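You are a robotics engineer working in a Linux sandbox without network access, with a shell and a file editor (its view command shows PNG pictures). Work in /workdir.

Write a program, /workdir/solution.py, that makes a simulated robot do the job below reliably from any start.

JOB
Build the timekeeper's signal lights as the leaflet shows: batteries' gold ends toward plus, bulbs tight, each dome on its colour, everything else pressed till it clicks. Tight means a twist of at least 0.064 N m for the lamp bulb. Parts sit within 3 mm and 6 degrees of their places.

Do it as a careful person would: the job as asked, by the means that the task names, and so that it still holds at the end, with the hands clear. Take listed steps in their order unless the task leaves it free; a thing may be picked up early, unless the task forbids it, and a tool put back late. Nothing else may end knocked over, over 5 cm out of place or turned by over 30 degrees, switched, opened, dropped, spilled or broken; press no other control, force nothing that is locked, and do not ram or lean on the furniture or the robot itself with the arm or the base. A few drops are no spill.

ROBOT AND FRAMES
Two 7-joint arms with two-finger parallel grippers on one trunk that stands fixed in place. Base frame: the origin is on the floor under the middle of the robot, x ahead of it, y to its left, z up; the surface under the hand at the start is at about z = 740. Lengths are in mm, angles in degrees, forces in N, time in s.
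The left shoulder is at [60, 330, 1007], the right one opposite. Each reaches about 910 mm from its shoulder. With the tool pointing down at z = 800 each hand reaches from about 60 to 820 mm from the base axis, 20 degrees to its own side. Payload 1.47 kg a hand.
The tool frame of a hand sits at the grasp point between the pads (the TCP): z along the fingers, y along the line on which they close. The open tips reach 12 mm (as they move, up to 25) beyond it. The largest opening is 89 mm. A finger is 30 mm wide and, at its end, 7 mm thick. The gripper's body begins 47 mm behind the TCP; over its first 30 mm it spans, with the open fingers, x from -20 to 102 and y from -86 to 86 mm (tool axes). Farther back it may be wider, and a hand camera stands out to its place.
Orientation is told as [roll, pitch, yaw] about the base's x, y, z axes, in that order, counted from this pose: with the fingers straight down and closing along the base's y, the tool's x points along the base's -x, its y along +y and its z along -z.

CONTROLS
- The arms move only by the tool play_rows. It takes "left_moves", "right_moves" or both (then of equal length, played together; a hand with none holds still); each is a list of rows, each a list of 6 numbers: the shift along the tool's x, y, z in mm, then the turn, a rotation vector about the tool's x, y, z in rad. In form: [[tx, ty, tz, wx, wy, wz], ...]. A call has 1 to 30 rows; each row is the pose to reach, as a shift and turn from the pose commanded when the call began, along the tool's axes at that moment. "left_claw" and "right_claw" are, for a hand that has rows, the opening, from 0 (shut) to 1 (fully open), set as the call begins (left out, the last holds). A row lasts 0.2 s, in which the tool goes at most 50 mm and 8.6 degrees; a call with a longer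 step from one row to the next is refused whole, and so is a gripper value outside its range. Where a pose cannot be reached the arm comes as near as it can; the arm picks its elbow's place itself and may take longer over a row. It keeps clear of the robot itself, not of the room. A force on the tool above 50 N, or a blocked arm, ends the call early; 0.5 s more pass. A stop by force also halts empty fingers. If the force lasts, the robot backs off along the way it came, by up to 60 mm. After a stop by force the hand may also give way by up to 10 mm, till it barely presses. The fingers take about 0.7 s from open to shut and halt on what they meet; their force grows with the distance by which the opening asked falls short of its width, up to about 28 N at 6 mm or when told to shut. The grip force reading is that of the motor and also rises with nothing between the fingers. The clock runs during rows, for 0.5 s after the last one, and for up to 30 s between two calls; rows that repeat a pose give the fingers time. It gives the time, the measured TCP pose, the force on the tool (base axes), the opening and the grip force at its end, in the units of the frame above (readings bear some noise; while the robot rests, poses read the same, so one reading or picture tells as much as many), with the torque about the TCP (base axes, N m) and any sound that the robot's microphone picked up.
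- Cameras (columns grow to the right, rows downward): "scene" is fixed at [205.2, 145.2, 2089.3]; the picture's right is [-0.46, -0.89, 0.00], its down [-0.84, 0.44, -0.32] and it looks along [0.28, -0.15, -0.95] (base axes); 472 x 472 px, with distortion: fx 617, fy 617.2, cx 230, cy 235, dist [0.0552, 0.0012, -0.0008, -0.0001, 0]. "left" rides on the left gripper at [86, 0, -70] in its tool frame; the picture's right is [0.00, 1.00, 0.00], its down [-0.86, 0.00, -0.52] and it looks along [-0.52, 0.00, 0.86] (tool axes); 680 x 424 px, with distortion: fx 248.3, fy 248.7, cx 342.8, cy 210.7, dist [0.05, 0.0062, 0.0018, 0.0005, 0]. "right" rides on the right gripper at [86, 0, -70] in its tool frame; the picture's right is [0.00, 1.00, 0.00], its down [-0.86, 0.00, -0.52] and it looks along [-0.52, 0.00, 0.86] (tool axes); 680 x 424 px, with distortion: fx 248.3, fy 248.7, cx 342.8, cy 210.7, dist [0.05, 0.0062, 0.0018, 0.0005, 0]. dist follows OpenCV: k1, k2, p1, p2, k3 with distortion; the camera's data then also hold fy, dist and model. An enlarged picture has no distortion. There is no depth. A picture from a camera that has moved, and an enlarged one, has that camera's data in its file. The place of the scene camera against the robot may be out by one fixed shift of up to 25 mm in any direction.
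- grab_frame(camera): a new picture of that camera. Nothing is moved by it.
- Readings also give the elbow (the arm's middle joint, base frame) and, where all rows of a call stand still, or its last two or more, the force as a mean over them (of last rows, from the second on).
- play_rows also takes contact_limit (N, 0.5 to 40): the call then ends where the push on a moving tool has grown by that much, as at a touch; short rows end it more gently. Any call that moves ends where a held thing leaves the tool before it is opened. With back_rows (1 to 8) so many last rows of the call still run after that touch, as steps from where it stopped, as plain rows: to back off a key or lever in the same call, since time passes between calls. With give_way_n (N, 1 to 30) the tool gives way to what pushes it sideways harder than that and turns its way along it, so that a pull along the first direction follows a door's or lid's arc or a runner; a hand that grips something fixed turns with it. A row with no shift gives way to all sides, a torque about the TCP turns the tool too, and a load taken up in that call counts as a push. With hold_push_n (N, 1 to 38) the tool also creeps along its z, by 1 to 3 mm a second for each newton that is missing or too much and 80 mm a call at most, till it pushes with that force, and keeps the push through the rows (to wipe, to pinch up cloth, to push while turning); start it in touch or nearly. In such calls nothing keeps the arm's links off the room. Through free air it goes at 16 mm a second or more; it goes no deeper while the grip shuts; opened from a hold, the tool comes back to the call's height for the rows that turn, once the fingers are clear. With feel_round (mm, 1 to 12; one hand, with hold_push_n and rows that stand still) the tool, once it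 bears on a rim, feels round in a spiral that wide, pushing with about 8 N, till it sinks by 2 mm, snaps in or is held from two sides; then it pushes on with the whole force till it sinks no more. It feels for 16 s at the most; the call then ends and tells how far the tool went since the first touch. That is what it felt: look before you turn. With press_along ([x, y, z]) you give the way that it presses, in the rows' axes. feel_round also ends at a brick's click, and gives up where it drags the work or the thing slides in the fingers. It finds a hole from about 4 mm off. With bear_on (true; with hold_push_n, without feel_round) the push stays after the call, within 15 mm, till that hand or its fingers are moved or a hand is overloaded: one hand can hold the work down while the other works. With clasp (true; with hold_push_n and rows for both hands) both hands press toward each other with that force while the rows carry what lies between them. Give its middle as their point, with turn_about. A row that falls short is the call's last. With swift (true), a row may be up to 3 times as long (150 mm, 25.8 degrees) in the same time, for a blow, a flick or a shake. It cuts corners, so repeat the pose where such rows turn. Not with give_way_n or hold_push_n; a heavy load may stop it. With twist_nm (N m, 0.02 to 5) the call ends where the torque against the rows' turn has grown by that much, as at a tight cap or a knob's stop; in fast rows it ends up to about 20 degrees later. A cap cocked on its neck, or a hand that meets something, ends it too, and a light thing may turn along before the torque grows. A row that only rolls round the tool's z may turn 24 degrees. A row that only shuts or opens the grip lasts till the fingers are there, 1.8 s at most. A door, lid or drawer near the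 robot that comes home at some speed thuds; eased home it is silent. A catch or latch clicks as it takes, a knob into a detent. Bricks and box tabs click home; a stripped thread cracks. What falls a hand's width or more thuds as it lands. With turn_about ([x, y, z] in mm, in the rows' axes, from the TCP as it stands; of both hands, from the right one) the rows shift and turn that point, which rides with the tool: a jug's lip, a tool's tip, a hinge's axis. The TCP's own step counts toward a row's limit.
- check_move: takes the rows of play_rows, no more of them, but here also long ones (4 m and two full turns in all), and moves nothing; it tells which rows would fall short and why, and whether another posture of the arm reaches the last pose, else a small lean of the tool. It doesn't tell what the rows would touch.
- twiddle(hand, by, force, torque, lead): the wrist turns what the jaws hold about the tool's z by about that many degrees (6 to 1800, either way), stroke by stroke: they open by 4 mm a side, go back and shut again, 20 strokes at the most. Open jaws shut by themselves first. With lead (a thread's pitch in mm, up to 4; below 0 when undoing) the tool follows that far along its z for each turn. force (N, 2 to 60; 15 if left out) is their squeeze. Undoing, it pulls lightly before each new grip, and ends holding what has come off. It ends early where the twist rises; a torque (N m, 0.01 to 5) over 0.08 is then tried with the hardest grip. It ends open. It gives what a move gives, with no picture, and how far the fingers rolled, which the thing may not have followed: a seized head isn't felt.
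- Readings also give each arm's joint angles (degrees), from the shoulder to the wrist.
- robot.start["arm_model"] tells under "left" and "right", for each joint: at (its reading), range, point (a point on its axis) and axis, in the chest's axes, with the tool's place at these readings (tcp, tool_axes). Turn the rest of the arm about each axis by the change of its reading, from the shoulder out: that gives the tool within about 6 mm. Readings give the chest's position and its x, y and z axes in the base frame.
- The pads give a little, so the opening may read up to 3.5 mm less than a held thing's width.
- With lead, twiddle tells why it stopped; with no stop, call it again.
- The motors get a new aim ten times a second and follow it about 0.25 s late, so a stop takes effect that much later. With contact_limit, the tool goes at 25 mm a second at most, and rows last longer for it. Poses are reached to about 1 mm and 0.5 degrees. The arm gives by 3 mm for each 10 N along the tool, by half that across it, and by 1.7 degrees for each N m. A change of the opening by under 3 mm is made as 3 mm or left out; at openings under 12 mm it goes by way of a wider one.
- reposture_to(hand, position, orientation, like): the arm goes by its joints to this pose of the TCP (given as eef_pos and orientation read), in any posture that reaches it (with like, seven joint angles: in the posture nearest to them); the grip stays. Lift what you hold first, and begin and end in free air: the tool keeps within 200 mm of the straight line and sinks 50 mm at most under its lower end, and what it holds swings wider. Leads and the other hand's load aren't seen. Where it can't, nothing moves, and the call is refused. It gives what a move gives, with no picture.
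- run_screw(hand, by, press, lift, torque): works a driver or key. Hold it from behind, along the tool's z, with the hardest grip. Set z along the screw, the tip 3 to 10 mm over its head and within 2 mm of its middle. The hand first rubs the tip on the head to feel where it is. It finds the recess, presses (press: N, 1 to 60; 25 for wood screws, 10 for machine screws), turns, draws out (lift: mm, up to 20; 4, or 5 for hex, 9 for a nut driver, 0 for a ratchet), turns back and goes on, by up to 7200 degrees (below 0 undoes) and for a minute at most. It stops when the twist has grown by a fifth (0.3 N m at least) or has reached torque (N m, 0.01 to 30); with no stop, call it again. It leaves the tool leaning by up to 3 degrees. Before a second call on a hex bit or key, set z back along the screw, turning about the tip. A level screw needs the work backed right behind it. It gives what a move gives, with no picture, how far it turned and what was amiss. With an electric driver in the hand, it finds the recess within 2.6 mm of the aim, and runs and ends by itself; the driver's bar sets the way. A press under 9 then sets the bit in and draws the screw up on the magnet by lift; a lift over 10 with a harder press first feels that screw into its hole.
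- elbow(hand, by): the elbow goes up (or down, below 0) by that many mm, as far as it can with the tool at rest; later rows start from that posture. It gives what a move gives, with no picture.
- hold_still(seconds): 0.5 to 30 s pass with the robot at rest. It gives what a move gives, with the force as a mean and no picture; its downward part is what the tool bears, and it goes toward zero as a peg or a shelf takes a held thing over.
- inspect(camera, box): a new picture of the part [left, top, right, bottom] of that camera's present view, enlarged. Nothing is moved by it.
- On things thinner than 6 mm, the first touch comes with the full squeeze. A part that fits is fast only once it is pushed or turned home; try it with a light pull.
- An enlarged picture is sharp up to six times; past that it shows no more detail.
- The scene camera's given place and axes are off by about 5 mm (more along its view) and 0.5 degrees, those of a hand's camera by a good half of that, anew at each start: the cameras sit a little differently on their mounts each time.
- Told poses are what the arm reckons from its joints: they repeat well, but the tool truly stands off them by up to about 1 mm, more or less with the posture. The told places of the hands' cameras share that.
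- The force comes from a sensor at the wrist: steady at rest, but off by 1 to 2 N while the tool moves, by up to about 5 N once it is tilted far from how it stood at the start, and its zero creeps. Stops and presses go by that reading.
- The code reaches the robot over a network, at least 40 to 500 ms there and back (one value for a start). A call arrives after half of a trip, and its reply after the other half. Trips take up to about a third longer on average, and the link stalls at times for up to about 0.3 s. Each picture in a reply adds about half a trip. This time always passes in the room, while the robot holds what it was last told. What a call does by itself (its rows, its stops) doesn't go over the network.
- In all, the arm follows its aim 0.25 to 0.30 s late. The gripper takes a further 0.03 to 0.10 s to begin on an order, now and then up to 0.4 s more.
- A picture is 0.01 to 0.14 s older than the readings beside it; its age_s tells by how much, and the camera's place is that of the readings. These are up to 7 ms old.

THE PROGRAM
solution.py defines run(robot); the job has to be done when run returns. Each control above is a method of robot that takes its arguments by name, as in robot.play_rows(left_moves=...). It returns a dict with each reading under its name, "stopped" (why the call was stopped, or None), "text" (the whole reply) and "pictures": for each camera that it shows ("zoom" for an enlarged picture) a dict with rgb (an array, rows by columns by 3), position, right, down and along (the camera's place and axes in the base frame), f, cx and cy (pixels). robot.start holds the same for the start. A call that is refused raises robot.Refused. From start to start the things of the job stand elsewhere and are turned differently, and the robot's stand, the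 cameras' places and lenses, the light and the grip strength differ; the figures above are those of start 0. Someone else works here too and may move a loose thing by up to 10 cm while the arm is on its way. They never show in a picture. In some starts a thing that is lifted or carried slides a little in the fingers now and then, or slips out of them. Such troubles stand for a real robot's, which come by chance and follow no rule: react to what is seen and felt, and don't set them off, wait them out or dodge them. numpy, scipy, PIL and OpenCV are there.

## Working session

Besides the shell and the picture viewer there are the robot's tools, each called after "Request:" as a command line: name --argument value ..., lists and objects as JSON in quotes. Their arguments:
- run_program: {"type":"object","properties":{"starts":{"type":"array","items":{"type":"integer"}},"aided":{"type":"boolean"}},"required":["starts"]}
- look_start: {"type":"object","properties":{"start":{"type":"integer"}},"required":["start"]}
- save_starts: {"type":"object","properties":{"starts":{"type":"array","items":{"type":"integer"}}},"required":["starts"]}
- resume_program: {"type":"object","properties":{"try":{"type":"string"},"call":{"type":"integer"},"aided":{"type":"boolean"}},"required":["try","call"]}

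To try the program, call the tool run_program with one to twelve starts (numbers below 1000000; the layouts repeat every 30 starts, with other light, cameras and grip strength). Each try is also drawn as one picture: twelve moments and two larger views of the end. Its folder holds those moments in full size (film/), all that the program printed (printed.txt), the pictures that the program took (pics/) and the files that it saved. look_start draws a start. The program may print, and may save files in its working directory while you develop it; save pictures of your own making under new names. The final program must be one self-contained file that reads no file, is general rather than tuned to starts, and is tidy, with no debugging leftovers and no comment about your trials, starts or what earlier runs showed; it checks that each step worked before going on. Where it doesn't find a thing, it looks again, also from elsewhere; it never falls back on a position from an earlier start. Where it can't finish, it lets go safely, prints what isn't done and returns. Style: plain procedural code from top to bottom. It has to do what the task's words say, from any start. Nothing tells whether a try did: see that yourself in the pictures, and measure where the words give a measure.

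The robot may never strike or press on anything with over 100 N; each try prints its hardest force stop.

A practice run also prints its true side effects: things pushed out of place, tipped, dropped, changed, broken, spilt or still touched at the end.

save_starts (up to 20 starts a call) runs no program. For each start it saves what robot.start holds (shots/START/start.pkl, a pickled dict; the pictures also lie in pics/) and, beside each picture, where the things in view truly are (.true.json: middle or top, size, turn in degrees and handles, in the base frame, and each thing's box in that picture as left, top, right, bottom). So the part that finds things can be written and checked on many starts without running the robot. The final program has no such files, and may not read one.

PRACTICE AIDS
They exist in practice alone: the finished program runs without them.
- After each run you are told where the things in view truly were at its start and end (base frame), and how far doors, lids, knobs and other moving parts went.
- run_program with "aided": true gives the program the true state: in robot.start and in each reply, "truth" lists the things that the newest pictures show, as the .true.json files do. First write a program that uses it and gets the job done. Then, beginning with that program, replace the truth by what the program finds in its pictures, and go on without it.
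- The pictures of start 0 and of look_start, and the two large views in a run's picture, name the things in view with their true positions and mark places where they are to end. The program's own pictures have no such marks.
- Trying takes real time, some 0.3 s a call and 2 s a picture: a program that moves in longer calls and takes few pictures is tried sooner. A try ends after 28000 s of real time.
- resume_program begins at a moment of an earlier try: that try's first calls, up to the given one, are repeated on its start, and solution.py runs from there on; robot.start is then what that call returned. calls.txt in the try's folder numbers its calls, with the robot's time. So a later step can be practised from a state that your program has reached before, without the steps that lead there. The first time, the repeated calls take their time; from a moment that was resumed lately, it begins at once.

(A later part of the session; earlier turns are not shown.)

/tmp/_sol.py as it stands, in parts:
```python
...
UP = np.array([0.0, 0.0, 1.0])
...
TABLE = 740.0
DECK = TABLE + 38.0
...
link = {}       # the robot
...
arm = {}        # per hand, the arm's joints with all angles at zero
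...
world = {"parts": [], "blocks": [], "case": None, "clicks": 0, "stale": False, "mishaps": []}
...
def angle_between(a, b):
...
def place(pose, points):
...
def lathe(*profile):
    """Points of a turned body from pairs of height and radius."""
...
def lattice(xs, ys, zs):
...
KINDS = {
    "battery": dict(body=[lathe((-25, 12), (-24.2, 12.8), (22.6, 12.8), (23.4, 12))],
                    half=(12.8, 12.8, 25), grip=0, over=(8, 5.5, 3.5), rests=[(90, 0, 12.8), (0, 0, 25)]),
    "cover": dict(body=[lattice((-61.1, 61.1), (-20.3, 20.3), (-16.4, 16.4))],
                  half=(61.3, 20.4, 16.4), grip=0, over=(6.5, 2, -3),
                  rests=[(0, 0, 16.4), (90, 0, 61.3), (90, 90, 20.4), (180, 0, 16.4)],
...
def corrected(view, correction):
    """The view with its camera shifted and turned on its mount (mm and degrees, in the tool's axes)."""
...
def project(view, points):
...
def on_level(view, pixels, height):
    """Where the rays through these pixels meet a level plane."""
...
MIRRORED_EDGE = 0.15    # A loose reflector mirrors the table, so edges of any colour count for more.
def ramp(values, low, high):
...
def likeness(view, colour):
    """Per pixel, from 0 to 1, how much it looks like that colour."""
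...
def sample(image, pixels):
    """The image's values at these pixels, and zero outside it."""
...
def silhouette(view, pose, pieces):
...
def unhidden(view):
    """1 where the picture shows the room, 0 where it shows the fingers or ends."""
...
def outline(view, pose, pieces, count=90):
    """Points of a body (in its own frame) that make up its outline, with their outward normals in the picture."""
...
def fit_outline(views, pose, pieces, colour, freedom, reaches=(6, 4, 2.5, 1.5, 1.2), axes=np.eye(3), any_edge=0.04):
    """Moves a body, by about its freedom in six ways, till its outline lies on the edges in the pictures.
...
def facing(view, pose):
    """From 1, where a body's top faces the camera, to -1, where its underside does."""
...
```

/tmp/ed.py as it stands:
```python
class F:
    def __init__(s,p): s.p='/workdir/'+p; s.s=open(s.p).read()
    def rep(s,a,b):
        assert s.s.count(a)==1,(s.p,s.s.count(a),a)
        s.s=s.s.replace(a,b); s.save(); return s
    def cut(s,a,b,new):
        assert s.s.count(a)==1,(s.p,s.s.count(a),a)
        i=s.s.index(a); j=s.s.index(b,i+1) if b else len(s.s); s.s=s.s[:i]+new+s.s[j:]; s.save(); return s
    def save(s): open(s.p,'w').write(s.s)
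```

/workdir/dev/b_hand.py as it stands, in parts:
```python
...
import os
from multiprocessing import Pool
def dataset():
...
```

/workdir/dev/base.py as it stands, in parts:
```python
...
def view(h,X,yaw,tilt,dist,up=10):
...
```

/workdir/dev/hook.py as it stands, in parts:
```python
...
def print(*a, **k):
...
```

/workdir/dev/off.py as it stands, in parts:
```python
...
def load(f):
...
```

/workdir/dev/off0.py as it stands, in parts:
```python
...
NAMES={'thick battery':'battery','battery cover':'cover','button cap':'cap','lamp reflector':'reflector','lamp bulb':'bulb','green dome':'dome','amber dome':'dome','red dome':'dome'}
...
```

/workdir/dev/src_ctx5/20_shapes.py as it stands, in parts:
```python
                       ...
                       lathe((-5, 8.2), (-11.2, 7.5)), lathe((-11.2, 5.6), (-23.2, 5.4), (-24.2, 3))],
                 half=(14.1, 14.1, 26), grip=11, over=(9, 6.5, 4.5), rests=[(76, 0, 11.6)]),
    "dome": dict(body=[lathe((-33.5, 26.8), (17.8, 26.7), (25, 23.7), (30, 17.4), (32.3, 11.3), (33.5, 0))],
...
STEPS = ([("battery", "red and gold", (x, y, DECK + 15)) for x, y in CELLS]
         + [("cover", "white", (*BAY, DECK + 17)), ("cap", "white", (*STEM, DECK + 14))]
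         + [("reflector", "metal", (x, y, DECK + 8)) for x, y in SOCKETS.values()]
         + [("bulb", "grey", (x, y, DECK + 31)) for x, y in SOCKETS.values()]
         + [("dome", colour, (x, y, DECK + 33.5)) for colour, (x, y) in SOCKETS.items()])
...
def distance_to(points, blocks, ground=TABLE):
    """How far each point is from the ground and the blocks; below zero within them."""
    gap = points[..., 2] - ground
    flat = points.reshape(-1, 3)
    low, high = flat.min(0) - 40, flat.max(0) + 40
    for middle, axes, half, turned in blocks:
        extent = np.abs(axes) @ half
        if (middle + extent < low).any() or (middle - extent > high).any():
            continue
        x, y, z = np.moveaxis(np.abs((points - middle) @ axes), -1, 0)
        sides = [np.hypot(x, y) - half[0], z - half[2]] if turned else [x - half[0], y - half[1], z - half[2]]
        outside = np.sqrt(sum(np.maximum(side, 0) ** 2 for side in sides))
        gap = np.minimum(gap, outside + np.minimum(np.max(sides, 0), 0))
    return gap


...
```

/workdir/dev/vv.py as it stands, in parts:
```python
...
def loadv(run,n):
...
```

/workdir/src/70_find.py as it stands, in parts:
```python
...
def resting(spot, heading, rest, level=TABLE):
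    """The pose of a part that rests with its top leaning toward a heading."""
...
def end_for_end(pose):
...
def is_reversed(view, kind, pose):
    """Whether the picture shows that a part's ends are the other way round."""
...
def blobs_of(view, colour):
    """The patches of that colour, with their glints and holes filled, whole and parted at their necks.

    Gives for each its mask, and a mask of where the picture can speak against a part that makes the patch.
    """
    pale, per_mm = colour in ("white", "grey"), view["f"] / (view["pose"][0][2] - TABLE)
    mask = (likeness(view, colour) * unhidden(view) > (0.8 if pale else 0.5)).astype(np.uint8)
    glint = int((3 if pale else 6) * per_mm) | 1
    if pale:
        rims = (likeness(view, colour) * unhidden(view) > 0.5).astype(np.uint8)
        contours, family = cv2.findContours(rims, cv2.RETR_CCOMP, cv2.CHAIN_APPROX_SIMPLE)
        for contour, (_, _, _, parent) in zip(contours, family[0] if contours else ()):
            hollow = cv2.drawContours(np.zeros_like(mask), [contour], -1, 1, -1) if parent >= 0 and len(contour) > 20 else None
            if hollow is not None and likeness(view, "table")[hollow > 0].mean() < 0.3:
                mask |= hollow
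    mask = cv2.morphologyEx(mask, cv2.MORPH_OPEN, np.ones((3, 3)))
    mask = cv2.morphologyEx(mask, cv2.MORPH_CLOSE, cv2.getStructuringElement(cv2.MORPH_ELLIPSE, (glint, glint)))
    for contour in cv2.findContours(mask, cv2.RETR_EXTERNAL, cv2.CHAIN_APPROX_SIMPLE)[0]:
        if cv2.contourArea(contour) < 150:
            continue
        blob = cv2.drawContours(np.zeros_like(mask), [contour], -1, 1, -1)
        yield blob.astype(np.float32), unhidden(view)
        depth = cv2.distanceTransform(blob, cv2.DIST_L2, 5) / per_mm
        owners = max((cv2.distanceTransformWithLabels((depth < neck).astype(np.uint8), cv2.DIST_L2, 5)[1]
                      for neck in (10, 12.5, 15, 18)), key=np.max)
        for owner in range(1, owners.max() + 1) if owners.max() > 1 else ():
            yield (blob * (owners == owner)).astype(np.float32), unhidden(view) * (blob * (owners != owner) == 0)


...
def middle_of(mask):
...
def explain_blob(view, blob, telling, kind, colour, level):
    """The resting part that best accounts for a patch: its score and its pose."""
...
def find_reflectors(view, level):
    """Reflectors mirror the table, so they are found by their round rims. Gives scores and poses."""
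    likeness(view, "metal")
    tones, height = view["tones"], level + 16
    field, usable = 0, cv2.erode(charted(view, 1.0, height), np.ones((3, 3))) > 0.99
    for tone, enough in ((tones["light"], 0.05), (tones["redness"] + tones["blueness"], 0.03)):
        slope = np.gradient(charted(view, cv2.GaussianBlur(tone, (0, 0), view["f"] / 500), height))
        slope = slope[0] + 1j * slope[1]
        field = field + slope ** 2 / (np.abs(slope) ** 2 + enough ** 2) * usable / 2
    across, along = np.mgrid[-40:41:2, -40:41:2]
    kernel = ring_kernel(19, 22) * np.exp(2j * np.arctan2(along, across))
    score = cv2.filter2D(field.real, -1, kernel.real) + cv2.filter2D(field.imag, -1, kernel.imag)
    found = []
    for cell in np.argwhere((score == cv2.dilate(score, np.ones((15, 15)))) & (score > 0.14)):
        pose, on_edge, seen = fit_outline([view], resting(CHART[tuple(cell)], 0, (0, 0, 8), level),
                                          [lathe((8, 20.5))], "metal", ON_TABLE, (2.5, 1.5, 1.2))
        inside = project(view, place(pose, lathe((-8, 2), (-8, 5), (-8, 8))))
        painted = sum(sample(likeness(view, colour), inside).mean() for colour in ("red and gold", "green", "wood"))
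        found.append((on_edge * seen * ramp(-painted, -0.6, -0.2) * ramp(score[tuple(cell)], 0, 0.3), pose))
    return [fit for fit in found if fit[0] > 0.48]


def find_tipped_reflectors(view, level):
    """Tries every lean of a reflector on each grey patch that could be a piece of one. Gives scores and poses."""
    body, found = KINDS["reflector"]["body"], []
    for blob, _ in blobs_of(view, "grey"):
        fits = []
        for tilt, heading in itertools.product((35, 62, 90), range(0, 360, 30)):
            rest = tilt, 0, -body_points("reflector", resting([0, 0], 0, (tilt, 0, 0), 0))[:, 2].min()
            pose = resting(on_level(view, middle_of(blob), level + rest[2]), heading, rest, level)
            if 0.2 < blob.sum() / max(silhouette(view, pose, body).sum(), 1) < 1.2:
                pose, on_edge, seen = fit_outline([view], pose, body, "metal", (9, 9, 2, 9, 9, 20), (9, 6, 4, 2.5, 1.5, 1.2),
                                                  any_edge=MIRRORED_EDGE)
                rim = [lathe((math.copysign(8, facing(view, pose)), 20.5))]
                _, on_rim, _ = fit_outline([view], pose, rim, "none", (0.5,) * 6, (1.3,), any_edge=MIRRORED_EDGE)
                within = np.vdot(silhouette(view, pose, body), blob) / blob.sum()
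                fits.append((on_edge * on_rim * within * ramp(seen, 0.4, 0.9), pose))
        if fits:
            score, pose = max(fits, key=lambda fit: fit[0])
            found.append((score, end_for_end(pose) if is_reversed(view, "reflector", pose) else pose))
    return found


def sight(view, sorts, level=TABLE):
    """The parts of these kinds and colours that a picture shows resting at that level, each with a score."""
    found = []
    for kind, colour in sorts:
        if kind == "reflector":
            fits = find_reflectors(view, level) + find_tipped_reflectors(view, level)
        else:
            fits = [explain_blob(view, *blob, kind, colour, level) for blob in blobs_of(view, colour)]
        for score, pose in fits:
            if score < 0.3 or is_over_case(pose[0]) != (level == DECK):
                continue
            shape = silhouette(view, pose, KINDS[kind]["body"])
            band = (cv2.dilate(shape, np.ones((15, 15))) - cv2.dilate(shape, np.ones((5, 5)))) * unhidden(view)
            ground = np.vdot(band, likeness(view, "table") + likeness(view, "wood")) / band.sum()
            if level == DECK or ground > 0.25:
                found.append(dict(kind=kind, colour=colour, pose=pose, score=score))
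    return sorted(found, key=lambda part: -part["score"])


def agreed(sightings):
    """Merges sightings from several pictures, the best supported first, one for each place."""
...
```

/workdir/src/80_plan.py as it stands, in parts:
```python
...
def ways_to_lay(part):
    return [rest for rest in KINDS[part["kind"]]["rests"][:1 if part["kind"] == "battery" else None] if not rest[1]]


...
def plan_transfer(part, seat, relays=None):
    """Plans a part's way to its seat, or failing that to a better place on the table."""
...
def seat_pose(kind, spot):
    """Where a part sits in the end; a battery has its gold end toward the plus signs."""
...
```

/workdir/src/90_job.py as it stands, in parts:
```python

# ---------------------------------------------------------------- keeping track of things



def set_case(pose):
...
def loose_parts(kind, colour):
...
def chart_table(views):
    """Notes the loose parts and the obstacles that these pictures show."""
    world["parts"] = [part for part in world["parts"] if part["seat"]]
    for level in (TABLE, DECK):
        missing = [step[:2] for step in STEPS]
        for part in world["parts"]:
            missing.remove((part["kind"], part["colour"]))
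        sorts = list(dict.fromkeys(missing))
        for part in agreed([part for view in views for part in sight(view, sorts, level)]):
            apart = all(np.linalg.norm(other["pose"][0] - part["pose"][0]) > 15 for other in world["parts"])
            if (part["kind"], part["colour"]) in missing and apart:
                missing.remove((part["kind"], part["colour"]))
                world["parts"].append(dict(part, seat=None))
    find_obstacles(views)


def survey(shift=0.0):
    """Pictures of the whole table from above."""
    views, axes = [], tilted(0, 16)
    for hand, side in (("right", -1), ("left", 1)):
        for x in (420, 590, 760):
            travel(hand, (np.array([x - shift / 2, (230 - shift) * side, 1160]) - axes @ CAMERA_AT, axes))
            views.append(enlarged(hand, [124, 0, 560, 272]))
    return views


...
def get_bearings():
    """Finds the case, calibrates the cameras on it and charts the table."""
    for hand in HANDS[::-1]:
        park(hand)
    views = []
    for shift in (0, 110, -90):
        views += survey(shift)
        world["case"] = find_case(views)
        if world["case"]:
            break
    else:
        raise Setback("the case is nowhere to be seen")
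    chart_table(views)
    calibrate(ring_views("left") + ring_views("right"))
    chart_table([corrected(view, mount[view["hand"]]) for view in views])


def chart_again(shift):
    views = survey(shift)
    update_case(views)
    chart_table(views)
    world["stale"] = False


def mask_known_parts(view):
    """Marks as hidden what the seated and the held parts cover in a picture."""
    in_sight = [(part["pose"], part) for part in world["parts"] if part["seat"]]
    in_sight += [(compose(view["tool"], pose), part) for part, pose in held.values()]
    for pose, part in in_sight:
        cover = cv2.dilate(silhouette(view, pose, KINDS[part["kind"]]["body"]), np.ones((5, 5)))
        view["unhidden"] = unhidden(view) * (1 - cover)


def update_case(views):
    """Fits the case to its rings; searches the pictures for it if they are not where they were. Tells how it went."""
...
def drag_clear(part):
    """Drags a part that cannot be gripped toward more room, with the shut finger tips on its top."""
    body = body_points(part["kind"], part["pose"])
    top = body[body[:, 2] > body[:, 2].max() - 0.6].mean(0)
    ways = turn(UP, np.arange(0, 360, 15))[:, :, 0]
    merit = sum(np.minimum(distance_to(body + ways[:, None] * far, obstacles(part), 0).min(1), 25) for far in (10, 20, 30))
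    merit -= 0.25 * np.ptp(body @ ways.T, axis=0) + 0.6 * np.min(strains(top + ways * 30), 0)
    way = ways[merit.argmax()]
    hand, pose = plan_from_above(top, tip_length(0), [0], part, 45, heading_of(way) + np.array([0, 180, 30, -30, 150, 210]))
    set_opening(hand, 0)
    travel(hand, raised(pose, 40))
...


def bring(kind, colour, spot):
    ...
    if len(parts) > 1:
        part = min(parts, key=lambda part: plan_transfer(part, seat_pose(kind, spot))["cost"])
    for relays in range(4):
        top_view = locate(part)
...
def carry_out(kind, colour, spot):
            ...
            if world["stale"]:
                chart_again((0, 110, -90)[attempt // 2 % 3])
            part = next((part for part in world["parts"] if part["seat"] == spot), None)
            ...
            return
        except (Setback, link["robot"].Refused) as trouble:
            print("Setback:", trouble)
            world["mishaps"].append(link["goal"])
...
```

View /tmp/m.png

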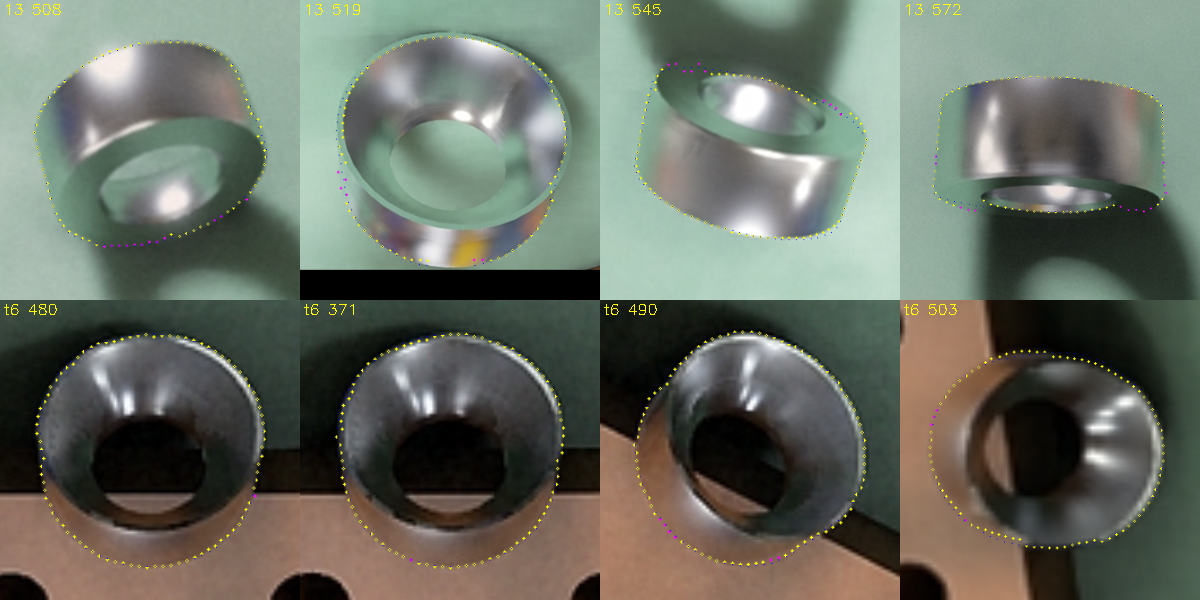

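```bash
cd /workdir; cat > /tmp/e.py <<'E'
exec(open('/workdir/dev/ed.py').read())
f=F('src/70_find.py')
f.cut('def find_tipped_reflectors','def sight(','''def near_rim(view, pose):
    return [lathe((math.copysign(8, facing(view, pose)), 20.5))]


def tipped_guesses(view, field, middle, level):
    """For every lean of a reflector: how well its edges can match a field of edges near a pixel, and its pose then."""
    body = KINDS["reflector"]["body"]
    per_mm = view["f"] / (view["pose"][0][2] - level - 20)
    shifts = lattice(range(-12, 13), range(-12, 13), [0])[:, :2] * per_mm
    for tilt in (10, 25, 38, 51, 64, 77, 90):
        rest = tilt, 0, 20.5 * math.sin(math.radians(tilt)) + 8 * math.cos(math.radians(tilt))
        for heading in range(0, 360, 15 if tilt > 30 else 45):
            pose = resting(on_level(view, middle, level + rest[2]), heading, rest, level)
            points, normals = map(np.vstack, zip(*(outline(view, pose, pieces, 32) for pieces in (body, near_rim(view, pose)))))
            doubled = (normals @ [1, 1j]) ** 2
            seen = sample(field, project(view, place(pose, points)) + shifts[:, None])
            match = seen[..., 0] @ doubled.real + seen[..., 1] @ doubled.imag
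            yield match.max() / len(points), (on_level(view, middle + shifts[match.argmax()], pose[0][2]), pose[1])


def find_tipped_reflectors(view, level, flat_ones):
    """Reflectors that lean or stand on their rims, found near grey patches by their edges. Gives scores and poses."""
    body, found = KINDS["reflector"]["body"], []
    down, across = np.gradient(cv2.GaussianBlur(view["rgb"].astype(np.float32), (0, 0), 1), axis=(0, 1))
    field = np.dstack([(across ** 2 - down ** 2).sum(2), (2 * across * down).sum(2)])
    field /= (across ** 2 + down ** 2).sum(2, keepdims=True) + 9
    field = cv2.GaussianBlur(field, (0, 0), 0.6 * view["f"] / (view["pose"][0][2] - level))
    for blob, _ in blobs_of(view, "grey"):
        spot = on_level(view, middle_of(blob), level + 16)
        if (any(score > 0.85 and np.linalg.norm(pose[0] - spot) < 25 for score, pose in flat_ones)
                or not 0.2 < blob.sum() / max(silhouette(view, (spot, np.eye(3)), body).sum(), 1) < 1.2):
            continue
        fits = []
        for _, pose in sorted(tipped_guesses(view, field, middle_of(blob), level), key=lambda guess: -guess[0])[:5]:
            pose, on_edge, seen = fit_outline([view], pose, body, "metal", (4, 4, 2, 3, 3, 5), (3, 2, 1.5, 1.2),
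                                              any_edge=MIRRORED_EDGE)
            _, on_rim, _ = fit_outline([view], pose, near_rim(view, pose), "none", (0.5,) * 6, (1.3,), any_edge=0.2)
            within = np.vdot(silhouette(view, pose, body), blob) / blob.sum()
            fits.append((on_edge * on_rim * ramp(within, 0.7, 0.95) * ramp(seen, 0.4, 0.9), pose))
        score, pose = max(fits, key=lambda fit: fit[0])
        if abs(pose[1][2, 2]) < 0.95:
            found.append((score, end_for_end(pose) if is_reversed(view, "reflector", pose) else pose))
    return found


''')
f.rep('''            fits = find_reflectors(view, level) + find_tipped_reflectors(view, level)
''','''            fits = find_reflectors(view, level)
            fits += find_tipped_reflectors(view, level, fits)
''')
E
python3 /tmp/e.py; python3 dev/t_sight.py 023/13:reflector:508-577 023/6:reflector:369-378 023/6:reflector:478-514 | sed 's/\[(.*)\] |/|/; s/023_start//; s/[][]//g; s/\. / /g' | cut -c1-150
cat > /tmp/t.py <<'E'
__name__='x'
exec(open('/workdir/dev/vv.py').read())
d=loadv('023_start5',264); v=d['view']
st=pickle.load(open('runs/023_start5/state0.pkl','rb')); world.update(st['world']); world['parts']=d['parts']
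for b,t in blobs_of(v,'white'):
    s,p=explain_blob(v,b,t,'cover','white',TABLE); print(middle_of(b),b.sum(),s,p and (p[0],angle_between(p[1][:,2],UP)))
print([t for t in d['truth'] if 'cover' in t['name']])
E
python3 /tmp/t.py
```

```text
13 508 locate | '662 262 759 t89 0.49' 0.9s
13 511 locate | '668 264 748 t0 0.66' 1.0s
13 513 locate | '661 261 759 t92 0.70', '661 260 748 t0 0.49' 1.5s
13 519 take | '657 256 759 t89 0.57' 0.9s
13 522 locate | '659 259 760 t89 0.89' 0.7s
13 524 locate | '659 260 759 t91 0.70' 0.7s
13 526 locate | '659 260 759 t90 0.84' 2.3s
13 531 survey | '450 -93 761 t48 0.47' 2.4s
13 533 survey | ' 667 -472  762 t79 0.59', '454 -97 756 t22 0.54', '454 -95 748 t0 0.54', ' 766 -218  762 t75 0.50' 2.2s
13 535 survey | ' 767 -217  761 t90 0.55', ' 677 -472  759 t38 0.36' 2.4s
13 539 survey |  0.9s
13 541 survey | '659 262 760 t89 0.68' 1.4s
13 543 survey | '660 260 760 t90 0.86' 0.9s
13 545 locate | '660 259 760 t89 0.45' 0.8s
13 547 locate | '662 261 758 t41 0.67' 1.3s
13 551 survey | '450 -94 761 t48 0.50' 2.2s
13 553 survey | '453 -96 756 t23 0.56', '454 -95 748 t0 0.53', ' 764 -217  762 t75 0.53', ' 665 -474  761 t51 0.33' 2.2s
13 555 survey | ' 768 -217  761 t90 0.50', ' 676 -476  759 t39 0.32' 2.5s
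13 559 survey |  0.8s
13 561 survey | '660 261 760 t89 0.66' 1.1s
13 563 survey | '660 261 759 t89 0.89' 0.7s
13 565 locate | '659 260 760 t89 0.73' 0.6s
13 572 take |  0.6s
13 575 locate | '661 260 760 t88 0.54' 0.6s
13 577 locate | '661 262 758 t140 0.60' 0.6s
6 369 locate | '556 -92 759 t57 0.75' 1.2s
6 371 locate | '556 -92 760 t52 0.88', '706 -97 759 t91 0.86', '555 -93 748 t0 0.77', '711 -94 748 t0 0.50', '736  27 748 t0 0.48', '730  17 761 t52 0
6 374 locate | '555 -93 759 t56 0.68' 0.8s
6 376 locate | '556 -94 762 t60 0.92', '706 -98 760 t89 0.86', '717 -94 748 t0 0.51', '728  16 762 t51 0.43' 2.0s
6 378 locate | '560 -93 761 t56 0.60', ' 542 -225  762 t62 0.48', ' 704 -100  756 t26 0.43', '630  17 798 t89 0.35' 3.2s
6 478 locate | '556 -92 759 t55 0.65' 0.7s
6 480 locate | '556 -93 760 t52 0.92', '555 -94 748 t0 0.77', '734  27 748 t0 0.49', '730  17 761 t53 0.47', ' 428 -133  760 t87 0.37' 2.8s
6 483 locate | '556 -92 758 t55 0.67' 0.8s
6 485 locate | '556 -94 762 t60 0.90', '560 -95 748 t0 0.49', '623  32 786 t0 0.57' 1.7s
6 488 locate | '556 -92 759 t56 0.70' 0.8s
6 490 locate | '556 -93 760 t53 0.92', ' 427 -130  748 t0 0.64', ' 432 -133  762 t76 0.59', '736  28 748 t0 0.52', '557 -93 748 t0 0.50', '734  20 762
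6 493 locate | '555 -92 759 t56 0.72' 0.7s
6 495 locate | '556 -93 762 t59 0.88', ' 433 -132  762 t76 0.51', ' 536 -236  762 t62 0.38' 2.5s
6 501 survey | '557 -92 763 t61 0.86', ' 531 -242  761 t53 0.63' 1.8s
6 503 survey | '557 -93 762 t60 0.75', ' 534 -241  762 t62 0.72', '556 -94 748 t0 0.62' 2.0s
6 505 survey |  0.8s
6 508 survey |  0.7s
6 510 survey | '730  41 756 t25 0.47', '798  59 761 t73 0.34', '638  60 786 t0 0.63' 1.2s
6 512 survey | '736  30 748 t0 0.54' 1.4s
6 514 locate | '555 -94 761 t63 0.35' 0.8s
[100.4  255.34] 1632.0 0.0 None
[666.34  31.37] 603.0 0.0 None
[576.7   30.44] 1151.0 0.0 None
[{'name': 'battery cover', 'centre': [429.0, 569.0, 756.0], 'size': [123.0, 41.0, 33.0], 'yaw': 86.0, 'tilt': 180, 'foot_top_z': [740.0, 773.0]}]
```

```bash
cd /workdir; cat > /tmp/e.py <<'E'
exec(open('/workdir/dev/ed.py').read())
f=F('src/70_find.py')
f.cut('    mask = (likeness(view, colour) * unhidden(view) > (0.8','    mask = cv2.morphologyEx(mask, cv2.MORPH_OPEN','''    mask = likeness(view, colour) > (0.8 if pale else 0.5)
    if colour == "white":
        mask |= (likeness(view, "grey") > 0.35) & (likeness(view, "table") < 0.2)     # white in the shade
    mask = (mask * unhidden(view)).astype(np.uint8)
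    glint = int((3 if pale else 6) * per_mm) | 1
''')
E
python3 /tmp/e.py; python3 /tmp/t.py; cat dev/t_find.py
```

```text
[ 87.9  255.41] 5658.0 0.7070561067970219 (array([428.71, 572.32, 756.4 ]), np.float64(0.03615557502639464))
[592.64 153.57] 812.0 0.0 None
[551.33  41.61] 327.0 0.0 None
[666.19  31.66] 661.0 0.0 None
[652.22  37.11] 460.0 0.0 None
[578.66  29.98] 1584.0 0.0 None
[{'name': 'battery cover', 'centre': [429.0, 569.0, 756.0], 'size': [123.0, 41.0, 33.0], 'yaw': 86.0, 'tilt': 180, 'foot_top_z': [740.0, 773.0]}]
exec(open('/workdir/dev/off0.py').read())
SORTS=list(dict.fromkeys(s[:2] for s in STEPS))
ims=[]
for s in [int(a) for a in sys.argv[1:]] or starts():
    d=calibrated(s); t0=time.time(); world["parts"]=[]; world["blocks"]=[]
    sv=[x['view'] for x in d['data'] if x['tag']=='survey']
    S=sum([sight(v,SORTS) for v in sv],[]); M=agreed(S); t1=time.time()
    T=[t for t in d['T'] if t['name'] in NAMES]; o=[]; worst=0; low=9
    used=set()
    for m in M:
        near=[(np.linalg.norm((m['pose'][0]-t['centre'])[:2]),i) for i,t in enumerate(T) if NAMES[t['name']]==m['kind'] and (m['kind']!='dome' or m['colour'] in t['name'])]
        e,i=min(near)
        if e>12: o.append('FALSE %s %s %.2f/%.2f'%(m['kind'],m['pose'][0][:2].round(),m['score'],m['support']))
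        else:
            used.add(i); worst=max(worst,e); a=angle_between(m['pose'][1][:,2],true_pose(T[i])[1][:,2])
            if a>12 or m['support']<.5: o.append('weak %s ang%d %.2f/%.2f'%(m['kind'],a,m['score'],m['support']))
    o+=['MISS %s %s'%(T[i]['name'],T[i]['centre']) for i in range(len(T)) if i not in used]
    world['parts']=M; find_obstacles(sv)
    print(s,len(M),'worst %.1f'%worst,'t %.1f %.1f'%(t1-t0,time.time()-t1),o)
    im=np.dstack([world['bare']*90]*3).astype(np.uint8)
    P=np.dstack([CHART,np.full(CHART.shape[:2],TABLE+5)])
    im[distance_to(P,world['blocks'])<=0]+=np.array([120,0,0],np.uint8); im[distance_to(P,case_blocks())<=0]+=np.array([0,0,160],np.uint8)
    for m in M: im[distance_to(P+[0,0,5],part_blocks(m))<=0]=(0,200,0)
    for t in d['T']:
        if t['name'] in('leaflet','bulb holder','battery rest'):
            sz=np.array(t['size'])/2
            if t['name']!='leaflet': sz=np.array([sz.max(),sz[:2].min(),0]); yaw=t['yaw']+90
            else: yaw=t['yaw']
            c=place((np.array(t['centre'],float),turn(UP,yaw)),np.array([[-1,-1,0],[1,-1,0],[1,1,0],[-1,1,0]])*sz)
            cv2.polylines(im,[np.round((c[:,[1,0]]-[-700,150])/2).astype(np.int32)],True,(255,255,0))
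    ims.append(im[::-1,::-1])
sheet(ims,4,0.68,'/tmp/a.png')
```

```bash
cd /workdir; cat > /tmp/e.py <<'E'
exec(open('/workdir/dev/ed.py').read())
F('src/20_shapes.py').rep("flat.min(0) - 40, flat.max(0) + 40","flat.min(0, initial=np.inf) - 40, flat.max(0, initial=-np.inf) + 40")
f=F('src/70_find.py')
f.rep('''for colour in ("red and gold", "green", "wood"))
''','''for colour in ("red and gold", "green", "wood"))
        painted += sample(likeness(view, "blue"), project(view, place(pose, lathe((2, 15), (5, 17))))).mean()
''')
f=F('src/90_job.py')
f.rep('''def survey(shift=0.0):''','''def survey(ahead, aside):''')
f.rep("np.array([x - shift / 2, (230 - shift) * side, 1160])","np.array([x + ahead, aside * side, 1160])")
f.rep('''    for shift in (0, 110, -90):
        views += survey(shift)
''','''    for ahead, aside in SURVEYS:
        views += survey(ahead, aside)
''')
f.cut('def chart_again','def mask_known_parts','''def chart_again(kind, colour, at_least):
    """Charts the table anew from at least that many surveys, and from more till a loose part of that kind shows."""
    views = []
    for count, (ahead, aside) in enumerate(SURVEYS, 1):
        views += survey(ahead, aside)
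        if count >= at_least:
            update_case(views)
            chart_table(views)
            if loose_parts(kind, colour) or len(world["parts"]) == len(STEPS):
                break
    world["stale"] = False


''')
f.rep("chart_again((0, 110, -90)[attempt // 2 % 3])","chart_again(kind, colour, 1 + attempt // 3)")
f.rep('''keeping track of things

''','''keeping track of things

SURVEYS = ((0, 230), (45, 340), (-55, 120), (-20, 460))    # how far ahead and aside the cameras go
''')
f.rep('''    way = ways[merit.argmax()]
''','''    merit -= 30 * (part["kind"] == "cover") * ways @ part["pose"][1][:, 2]     # On its side, it is to topple upright.
    way = ways[merit.argmax()]
''')
f.rep('''        except (Setback, link["robot"].Refused) as trouble:
            print("Setback:", trouble)''','''        except (Setback, link["robot"].Refused, ValueError) as trouble:
            print("Setback:", trouble)''')
E
python3 /tmp/e.py; sed -n 1,8p src/90_job.py; cat > dev/b_chart.py <<'E'
__name__='x'
exec(open('/workdir/dev/vv.py').read())
from multiprocessing import Pool
def groups(pats):
    out=[]
    for pat in pats:
        for r in sorted(glob.glob('/workdir/runs/'+pat)):
            g=[]
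            for f in sorted(glob.glob(r+'/v*.pkl')):
                d=pickle.load(open(f,'rb'))
                if d['who']=='survey':
                    g.append(d['n'])
                    if len(g)==6: out.append((r.split('/')[-1],g)); g=[]
                else: g=[]
    return out
def one(job):
    r,ns=job; D=[loadv(r,n) for n in ns]; st=pickle.load(open(sorted(glob.glob('/workdir/runs/%s/state*.pkl'%r))[0],'rb'))
    world.update(st['world']); arm.update(st['arm']); world['parts']=D[0]['parts']; t0=time.time()
    views=[corrected(d['view'],st['mount'][d['view']['hand']]) for d in D]
    if ns[0]>30: update_case(views)
    else: world['parts']=[]
    chart_table(views); T={}
    for d in D:
        for t in d['truth']:
            if t['name'] in NAMES: T[(t['name'],tuple(np.round(np.array(t['centre'])/25)))]=t
    T=list(T.values()); o=[]; used=set()
    for m in world['parts']:
        near=[(np.linalg.norm((m['pose'][0]-t['centre'])[:2]),i) for i,t in enumerate(T) if NAMES[t['name']]==m['kind'] and (m['kind']!='dome' or m['colour'] in t['name'])]
        e,i=min(near or [(99,0)])
        if m['seat']: used.add(i); continue
        if e>14: o.append('FALSE %s %s %.2f'%(m['kind'],m['pose'][0].round(),m['score']))
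        else:
            used|={j for x,j in near if x<14}; a=angle_between(m['pose'][1][:,2],UP); tt=T[i]['tilt']; f=lambda a:min(a,180-a)
            if m['kind']!='battery' and abs(f(a)-f(tt))>15: o.append('TILT %s %d/%d'%(m['kind'],a,tt))
    o+=['MISS %s %s t%d'%(T[i]['name'],T[i]['centre'],T[i]['tilt']) for i in range(len(T)) if i not in used]
    return r,ns[0],o,time.time()-t0
G=groups(sys.argv[1:]); ts=[]
with Pool(2) as p:
    for r,n,o,t in p.imap(one,G):
        ts.append(t)
        if o: print(r,n,o,flush=True)
print(len(G),'groups; time',np.percentile(ts,[50,100]))
E
sed -i "s/^__name__='x'$/_main=__name__; __name__='x'/; s/^from multiprocessing import Pool$/__name__=_main\nfrom multiprocessing import Pool/" dev/b_chart.py; OMP_NUM_THREADS=1 OPENBLAS_NUM_THREADS=1 nohup python3 dev/b_chart.py '021_*' '023_*' > /tmp/chart.txt 2>&1 &
sleep 560; cat /tmp/chart.txt
```

```text
# ---------------------------------------------------------------- keeping track of things

SURVEYS = ((0, 230), (45, 340), (-55, 120), (-20, 460))    # how far ahead and aside the cameras go


def set_case(pose):
023_start10 237 ['FALSE reflector [420. -91. 761.] 0.80', 'FALSE bulb [626. -33. 790.] 0.31', 'MISS lamp reflector [788.0, -304.0, 748.0] t0', 'MISS lamp bulb [421.0, -86.0, 752.0] t76']
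023_start10 560 ['MISS lamp bulb [421.0, -237.0, 766.0] t169']
023_start10 611 ['MISS lamp bulb [421.0, -237.0, 766.0] t169']
023_start10 628 ['TILT bulb 75/169']
023_start13 81 ['FALSE bulb [686.  65. 752.] 0.36', 'MISS lamp bulb [666.0, -472.0, 752.0] t76']
023_start13 110 ['FALSE bulb [431. 194. 752.] 0.31', 'MISS lamp bulb [666.0, -472.0, 752.0] t76']
023_start13 601 ['FALSE bulb [687.  65. 752.] 0.38', 'MISS lamp bulb [666.0, -472.0, 752.0] t76']
023_start5 206 ['FALSE cover [591. -79. 839.] 0.37', 'MISS battery cover [429.0, 569.0, 756.0] t180']
023_start5 223 ['FALSE cover [591. -80. 839.] 0.39', 'MISS battery cover [429.0, 569.0, 756.0] t180']
023_start5 273 ['FALSE cover [425. 465. 801.] 0.48', 'MISS battery cover [429.0, 569.0, 756.0] t180']
023_start5 291 ['FALSE cover [425. 465. 801.] 0.45', 'MISS battery cover [429.0, 569.0, 756.0] t180']
023_start5 307 ['FALSE cover [643. -10. 839.] 0.41', 'MISS battery cover [429.0, 569.0, 756.0] t180']
023_start5 325 ['FALSE cover [645.  -8. 839.] 0.38', 'MISS battery cover [429.0, 569.0, 756.0] t180']
```

```bash
cd /workdir; sleep 240; tail -n +14 /tmp/chart.txt; pgrep -f b_chart | wc -l
```

```text
023_start6 412 ['FALSE bulb [628.  60. 790.] 0.38', 'MISS lamp bulb [419.0, -131.0, 752.0] t76']
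92 groups; time [14.59 24.74]
0
```

```bash
cd /workdir; sed -n '/STEP 9/,/STEP 10/p' runs/023_start10/log.txt | grep -E "fit |PLAN|!!!|bring/take" | grep -v fit_in_hand | cut -c1-150 | head -14; python3 - <<E
import glob,pickle
o=[]
for f in sorted(glob.glob('runs/023_start10/v*.pkl')):
    d=pickle.load(open(f,'rb'))
    if 625<d['n']<660: o.append('%d:%s'%(d['n'],d['who'][:4]))
print(' '.join(o))
E
```

```text
!!! Setback: no loose bulb is to be seen
!!! Setback: no loose bulb is to be seen
    fit fit_loose bulb d[-1.6 -1.9 -0. ] rot 0.1 edge 0.42 seen 1.00 est-true [ -4.8  -7.3 -14.4] tilt 169
    fit fit_loose bulb d[-1.  -1.6 -0. ] rot 1.5 edge 0.80 seen 1.00 est-true [ -4.2  -6.9 -14.4] tilt 169
    fit fit_loose bulb d[ 0. -0. -0.] rot 0.2 edge 0.82 seen 1.00 est-true [ -3.9  -7.1 -14.4] tilt 169
  PLAN bulb [ 417.1 -244.1  751.6] cost 51 right to_seat True lean 16/60 [624.2 -39.8 809. ]
    fit fit_loose bulb d[-0.2 -0.1  0. ] rot 0.3 edge 0.67 seen 1.00 est-true [ -4.   -7.2 -14.4] tilt 169
    fit take bulb d[-0.2 -0.1 -0. ] rot 0.1 edge 0.75 seen 1.00 est-true [ -4.2  -7.3 -14.4] tilt 169
  #651 1387s bring/take play r [ 425.  -230.6  812.3] F[-2.9  1.3  0.2] op 42.5   J13,6,6,135,-14,50,-28
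  #652 1390s bring/take play r [ 424.9 -230.7  771.5] F[-2.6  1.4  0. ] op 42.5 {'contact_limit': 6}  J13,12,6,136,-16,44,-26
  #653 1392s bring/take play r [ 424.9 -230.6  771.6] F[-2.8  1.2  0. ] op 27.5   J13,12,6,136,-16,44,-26
  #654 1394s bring/take play r [ 424.5 -230.   822.2] F[-2.8  1.3 -0.3] op 27.5   J13,5,7,135,-13,52,-29
!!!   [656] after ['heard: thud']
!!! INJECTED drop of bulb from 115 at [ 416.8 -244.3  751.6]
628:surv 631:surv 633:surv 636:surv 638:surv 640:surv 642:loca 644:loca 650:take
```

```bash
cd /workdir; python3 dev/vv.py 023 3 10:642 10:644 10:650
```

```text
(no output)
```

View /tmp/m.png

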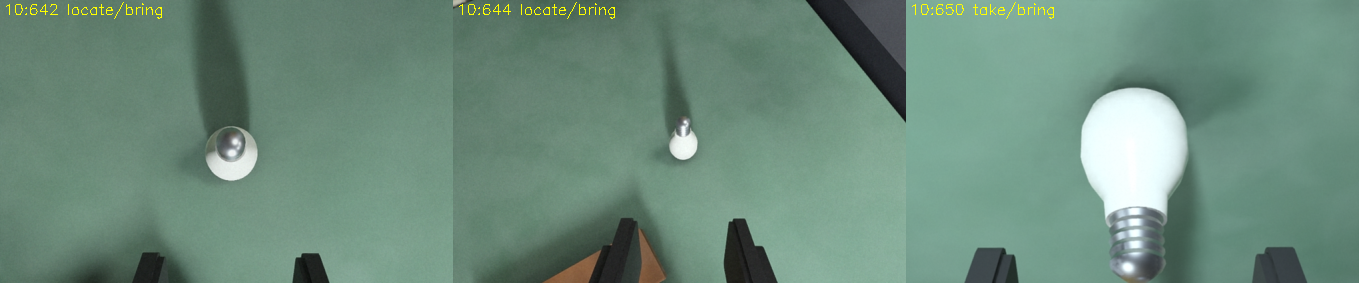

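```bash
cd /workdir; cat > /tmp/e.py <<'E'
exec(open('/workdir/dev/ed.py').read())
F('src/20_shapes.py').rep("rests=[(76, 0, 11.6)])","rests=[(76, 0, 11.6), (170, 0, 25.8)])")
F('src/80_plan.py').rep('''    return [rest for rest in KINDS[part["kind"]]["rests"][:1 if part["kind"] == "battery" else None] if not rest[1]]
''','''    """The ways of resting that are steady enough for putting a part down."""
    rests = KINDS[part["kind"]]["rests"]
    return rests[:1] if part["kind"] in ("battery", "bulb") else [rest for rest in rests if not rest[1]]
''')
f=F('src/70_find.py')
f.rep("def sight(view, sorts, level=TABLE):","def sight(view, sorts, level, tipped_too=True):")
f.rep("            fits += find_tipped_reflectors(view, level, fits)\n","            fits += find_tipped_reflectors(view, level, fits) if tipped_too else []\n")
f=F('src/90_job.py')
f.rep('''    for level in (TABLE, DECK):
        missing = [step[:2] for step in STEPS]
        for part in world["parts"]:
            missing.remove((part["kind"], part["colour"]))
        sorts = list(dict.fromkeys(missing))
        for part in agreed([part for view in views for part in sight(view, sorts, level)]):
            apart = all(np.linalg.norm(other["pose"][0] - part["pose"][0]) > 15 for other in world["parts"])
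''','''    missing = [step[:2] for step in STEPS if all(part["seat"] != step[2] for part in world["parts"])]
    for level, tipped_too in ((TABLE, False), (TABLE, True), (DECK, True)):
        sorts = list(dict.fromkeys(missing))
        for part in agreed([part for view in views for part in sight(view, sorts, level, tipped_too)]):
            apart = all(np.linalg.norm(other["pose"][0] - part["pose"][0]) > (22 if level == TABLE else 15)
                        for other in world["parts"])
''')
f.rep('''            if loose_parts(kind, colour) or len(world["parts"]) == len(STEPS):
''','''            if max((part["score"] for part in loose_parts(kind, colour)), default=0) > 0.55:
''')
f.rep('''        part = min(parts, key=lambda part: plan_transfer(part, seat_pose(kind, spot))["cost"])
''','''        part = min(parts, key=lambda part: (part["score"] < 0.55, plan_transfer(part, seat_pose(kind, spot))["cost"]))
''')
E
python3 /tmp/e.py; python3 dev/t_sight.py 023/10:bulb:560-650 | sed 's/\[(.*)\] |/|/; s/023_start//; s/[][]//g; s/\. / /g' | cut -c1-150;  OMP_NUM_THREADS=1 OPENBLAS_NUM_THREADS=1 timeout 540 python3 dev/b_loc.py '023_start13' '023_start6' '023_start12' '023_start5' '019_*' 2>&1 | cut -c1-170
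```

```text
10 560 survey | '422 -85 752 t75 0.67', ' 426 -233  766 t170 0.57' 0.4s
10 562 survey | '423 -85 752 t76 0.63' 0.3s
10 564 survey |  0.3s
10 568 survey | '420 -85 752 t76 0.43' 0.2s
10 570 survey | '421 -85 752 t76 0.78' 0.2s
10 572 survey |  0.0s
10 574 locate | '420 -86 752 t75 0.80' 0.3s
10 578 take | '423 -86 752 t76 0.68' 0.2s
10 585 look_at_case |  0.2s
10 586 look_in_hand |  0.3s
10 588 look_at_case |  0.5s
10 589 look_in_hand |  0.4s
10 598 look_at_case |  0.8s
10 599 shows_in_seat |  0.8s
10 611 survey | ' 423 -234  766 t170 0.51' 0.2s
10 613 survey |  0.2s
10 615 survey |  0.4s
10 619 survey |  0.0s
10 621 survey |  0.0s
10 623 survey |  0.0s
10 628 survey | ' 422 -235  766 t170 0.75' 0.9s
10 631 survey | ' 424 -235  766 t170 0.63' 0.5s
10 633 survey |  0.0s
10 636 survey |  0.7s
10 638 survey |  0.0s
10 640 survey |  0.3s
10 642 locate | ' 422 -237  766 t169 0.63' 0.2s
10 644 locate | ' 422 -236  766 t169 0.76' 0.3s
10 650 take | ' 421 -236  766 t170 0.69' 0.2s
023_start13 472 reflector err [-0.39 -0.1  -0.08] tilt 0/180 edge 0.55
023_start13 483 reflector NONE believed [764.13 -45.35 747.3 ] 0.98 ([764.0, -44.0, 748.0], 180)
023_start13 511 reflector err [  9.5    3.67 -12.99] tilt 0/90 edge 0.81
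023_start13 513 reflector err [ 1.95  1.37 -1.89] tilt 92/90 edge 0.91
023_start13 547 reflector err [ 2.58  1.18 -3.02] tilt 41/90 edge 0.89
023_start13 577 reflector err [ 2.15  1.74 -2.84] tilt 140/90 edge 0.88
023_start13 627 reflector err [ 1.96  1.7  -1.82] tilt 93/90 edge 0.90
023_start13 629 reflector err [ 3.36  2.99 -3.23] tilt 138/90 edge 0.87
023_start6 376 reflector err [ 0.66 -2.84  1.12] tilt 60/55 edge 0.97
023_start6 378 reflector err [ 4.89 -2.41 -0.02] tilt 56/55 edge 0.80
023_start6 483 reflector err [ 0.96 -1.4  -2.73] tilt 55/55 edge 0.88
023_start6 514 reflector err [-0.46 -2.78  0.42] tilt 63/55 edge 0.64
023_start6 559 reflector err [-0.42 -0.88 -0.53] tilt 123/55 edge 0.96
023_start6 604 reflector NONE believed [622.44  47.   786.02] 0.60 ([630.0, 137.0, 786.0], 0)
023_start6 606 reflector err [ -7.15 -92.67   0.  ] tilt 0/0 edge 0.83
023_start5 72 battery NONE believed [502.01 348.16 752.67] 0.68 ([468.0, 424.0, 753.0], 26)
91 [[ 1.64  3.04 92.95]
 [ 0.37  1.1   2.98]]
```

```bash
cd /workdir; ls; ls dev src runs; cat dev/build.sh; wc -l src/*
```

```text
__pycache__
dev
pics
runs
shots
solution.py
src
start0
dev:
b_chart.py
b_hand.py
b_loc.py
b_rev.py
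b_take.py
base.py
build.sh
cal.pkl
col.py
collect.py
drawlay.py
ds.py
ed.py
geo1.py
geo2.py
geo3.py
hook.py
kin0.py
lay.py
m_hand.py
mont.py
odd_ds.py
off.py
off0.py
src_ctx3
src_ctx4
src_ctx5
t1.py
t_cal.py
t_find.py
t_hand.py
t_ik.py
t_plan.py
t_prof.py
t_rings.py
t_route.py
t_sight.py
vv.py
x_bulb.py
x_drop.py
x_multi.py
x_rests.py

runs:
003_start0
004_start0
005_start0
006_start0
007_start0
008_start0
009_start0
010_start0
011_start0
012_start0
013_start0
014_start1
014_start11
015_start16
015_start18
015_start2
015_start21
015_start22
015_start28
015_start29
015_start3
015_start34
015_start44
015_start8
015_start9
016_start0
016_start3
017_start3
018_start0
018_start1
018_start2
018_start4
018_start5
018_start6
018_start7
018_start8
019_start0
019_start13
019_start7
020_start0
020_start10
020_start11
020_start12
020_start13
020_start14
020_start4
020_start9
021_start15
021_start16
021_start17
021_start18
021_start19
021_start20
021_start21
021_start22
021_start23
021_start24
022_start17
023_start10
023_start12
023_start13
023_start25
023_start26
023_start27
023_start28
023_start29
023_start3
023_start5
023_start6

src:
10_core.py
20_shapes.py
30_motion.py
40_camera.py
50_outline.py
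60_case.py
70_find.py
80_plan.py
90_job.py
#!/bin/bash
# usage: build.sh [extra files]  -> solution.py
cd /workdir; cat src/[1-9]*.py "$@" > solution.py; python3 -m py_compile solution.py
  149 src/10_core.py
  140 src/20_shapes.py
  152 src/30_motion.py
   88 src/40_camera.py
  174 src/50_outline.py
   63 src/60_case.py
  263 src/70_find.py
  159 src/80_plan.py
  545 src/90_job.py
 1733 total
```

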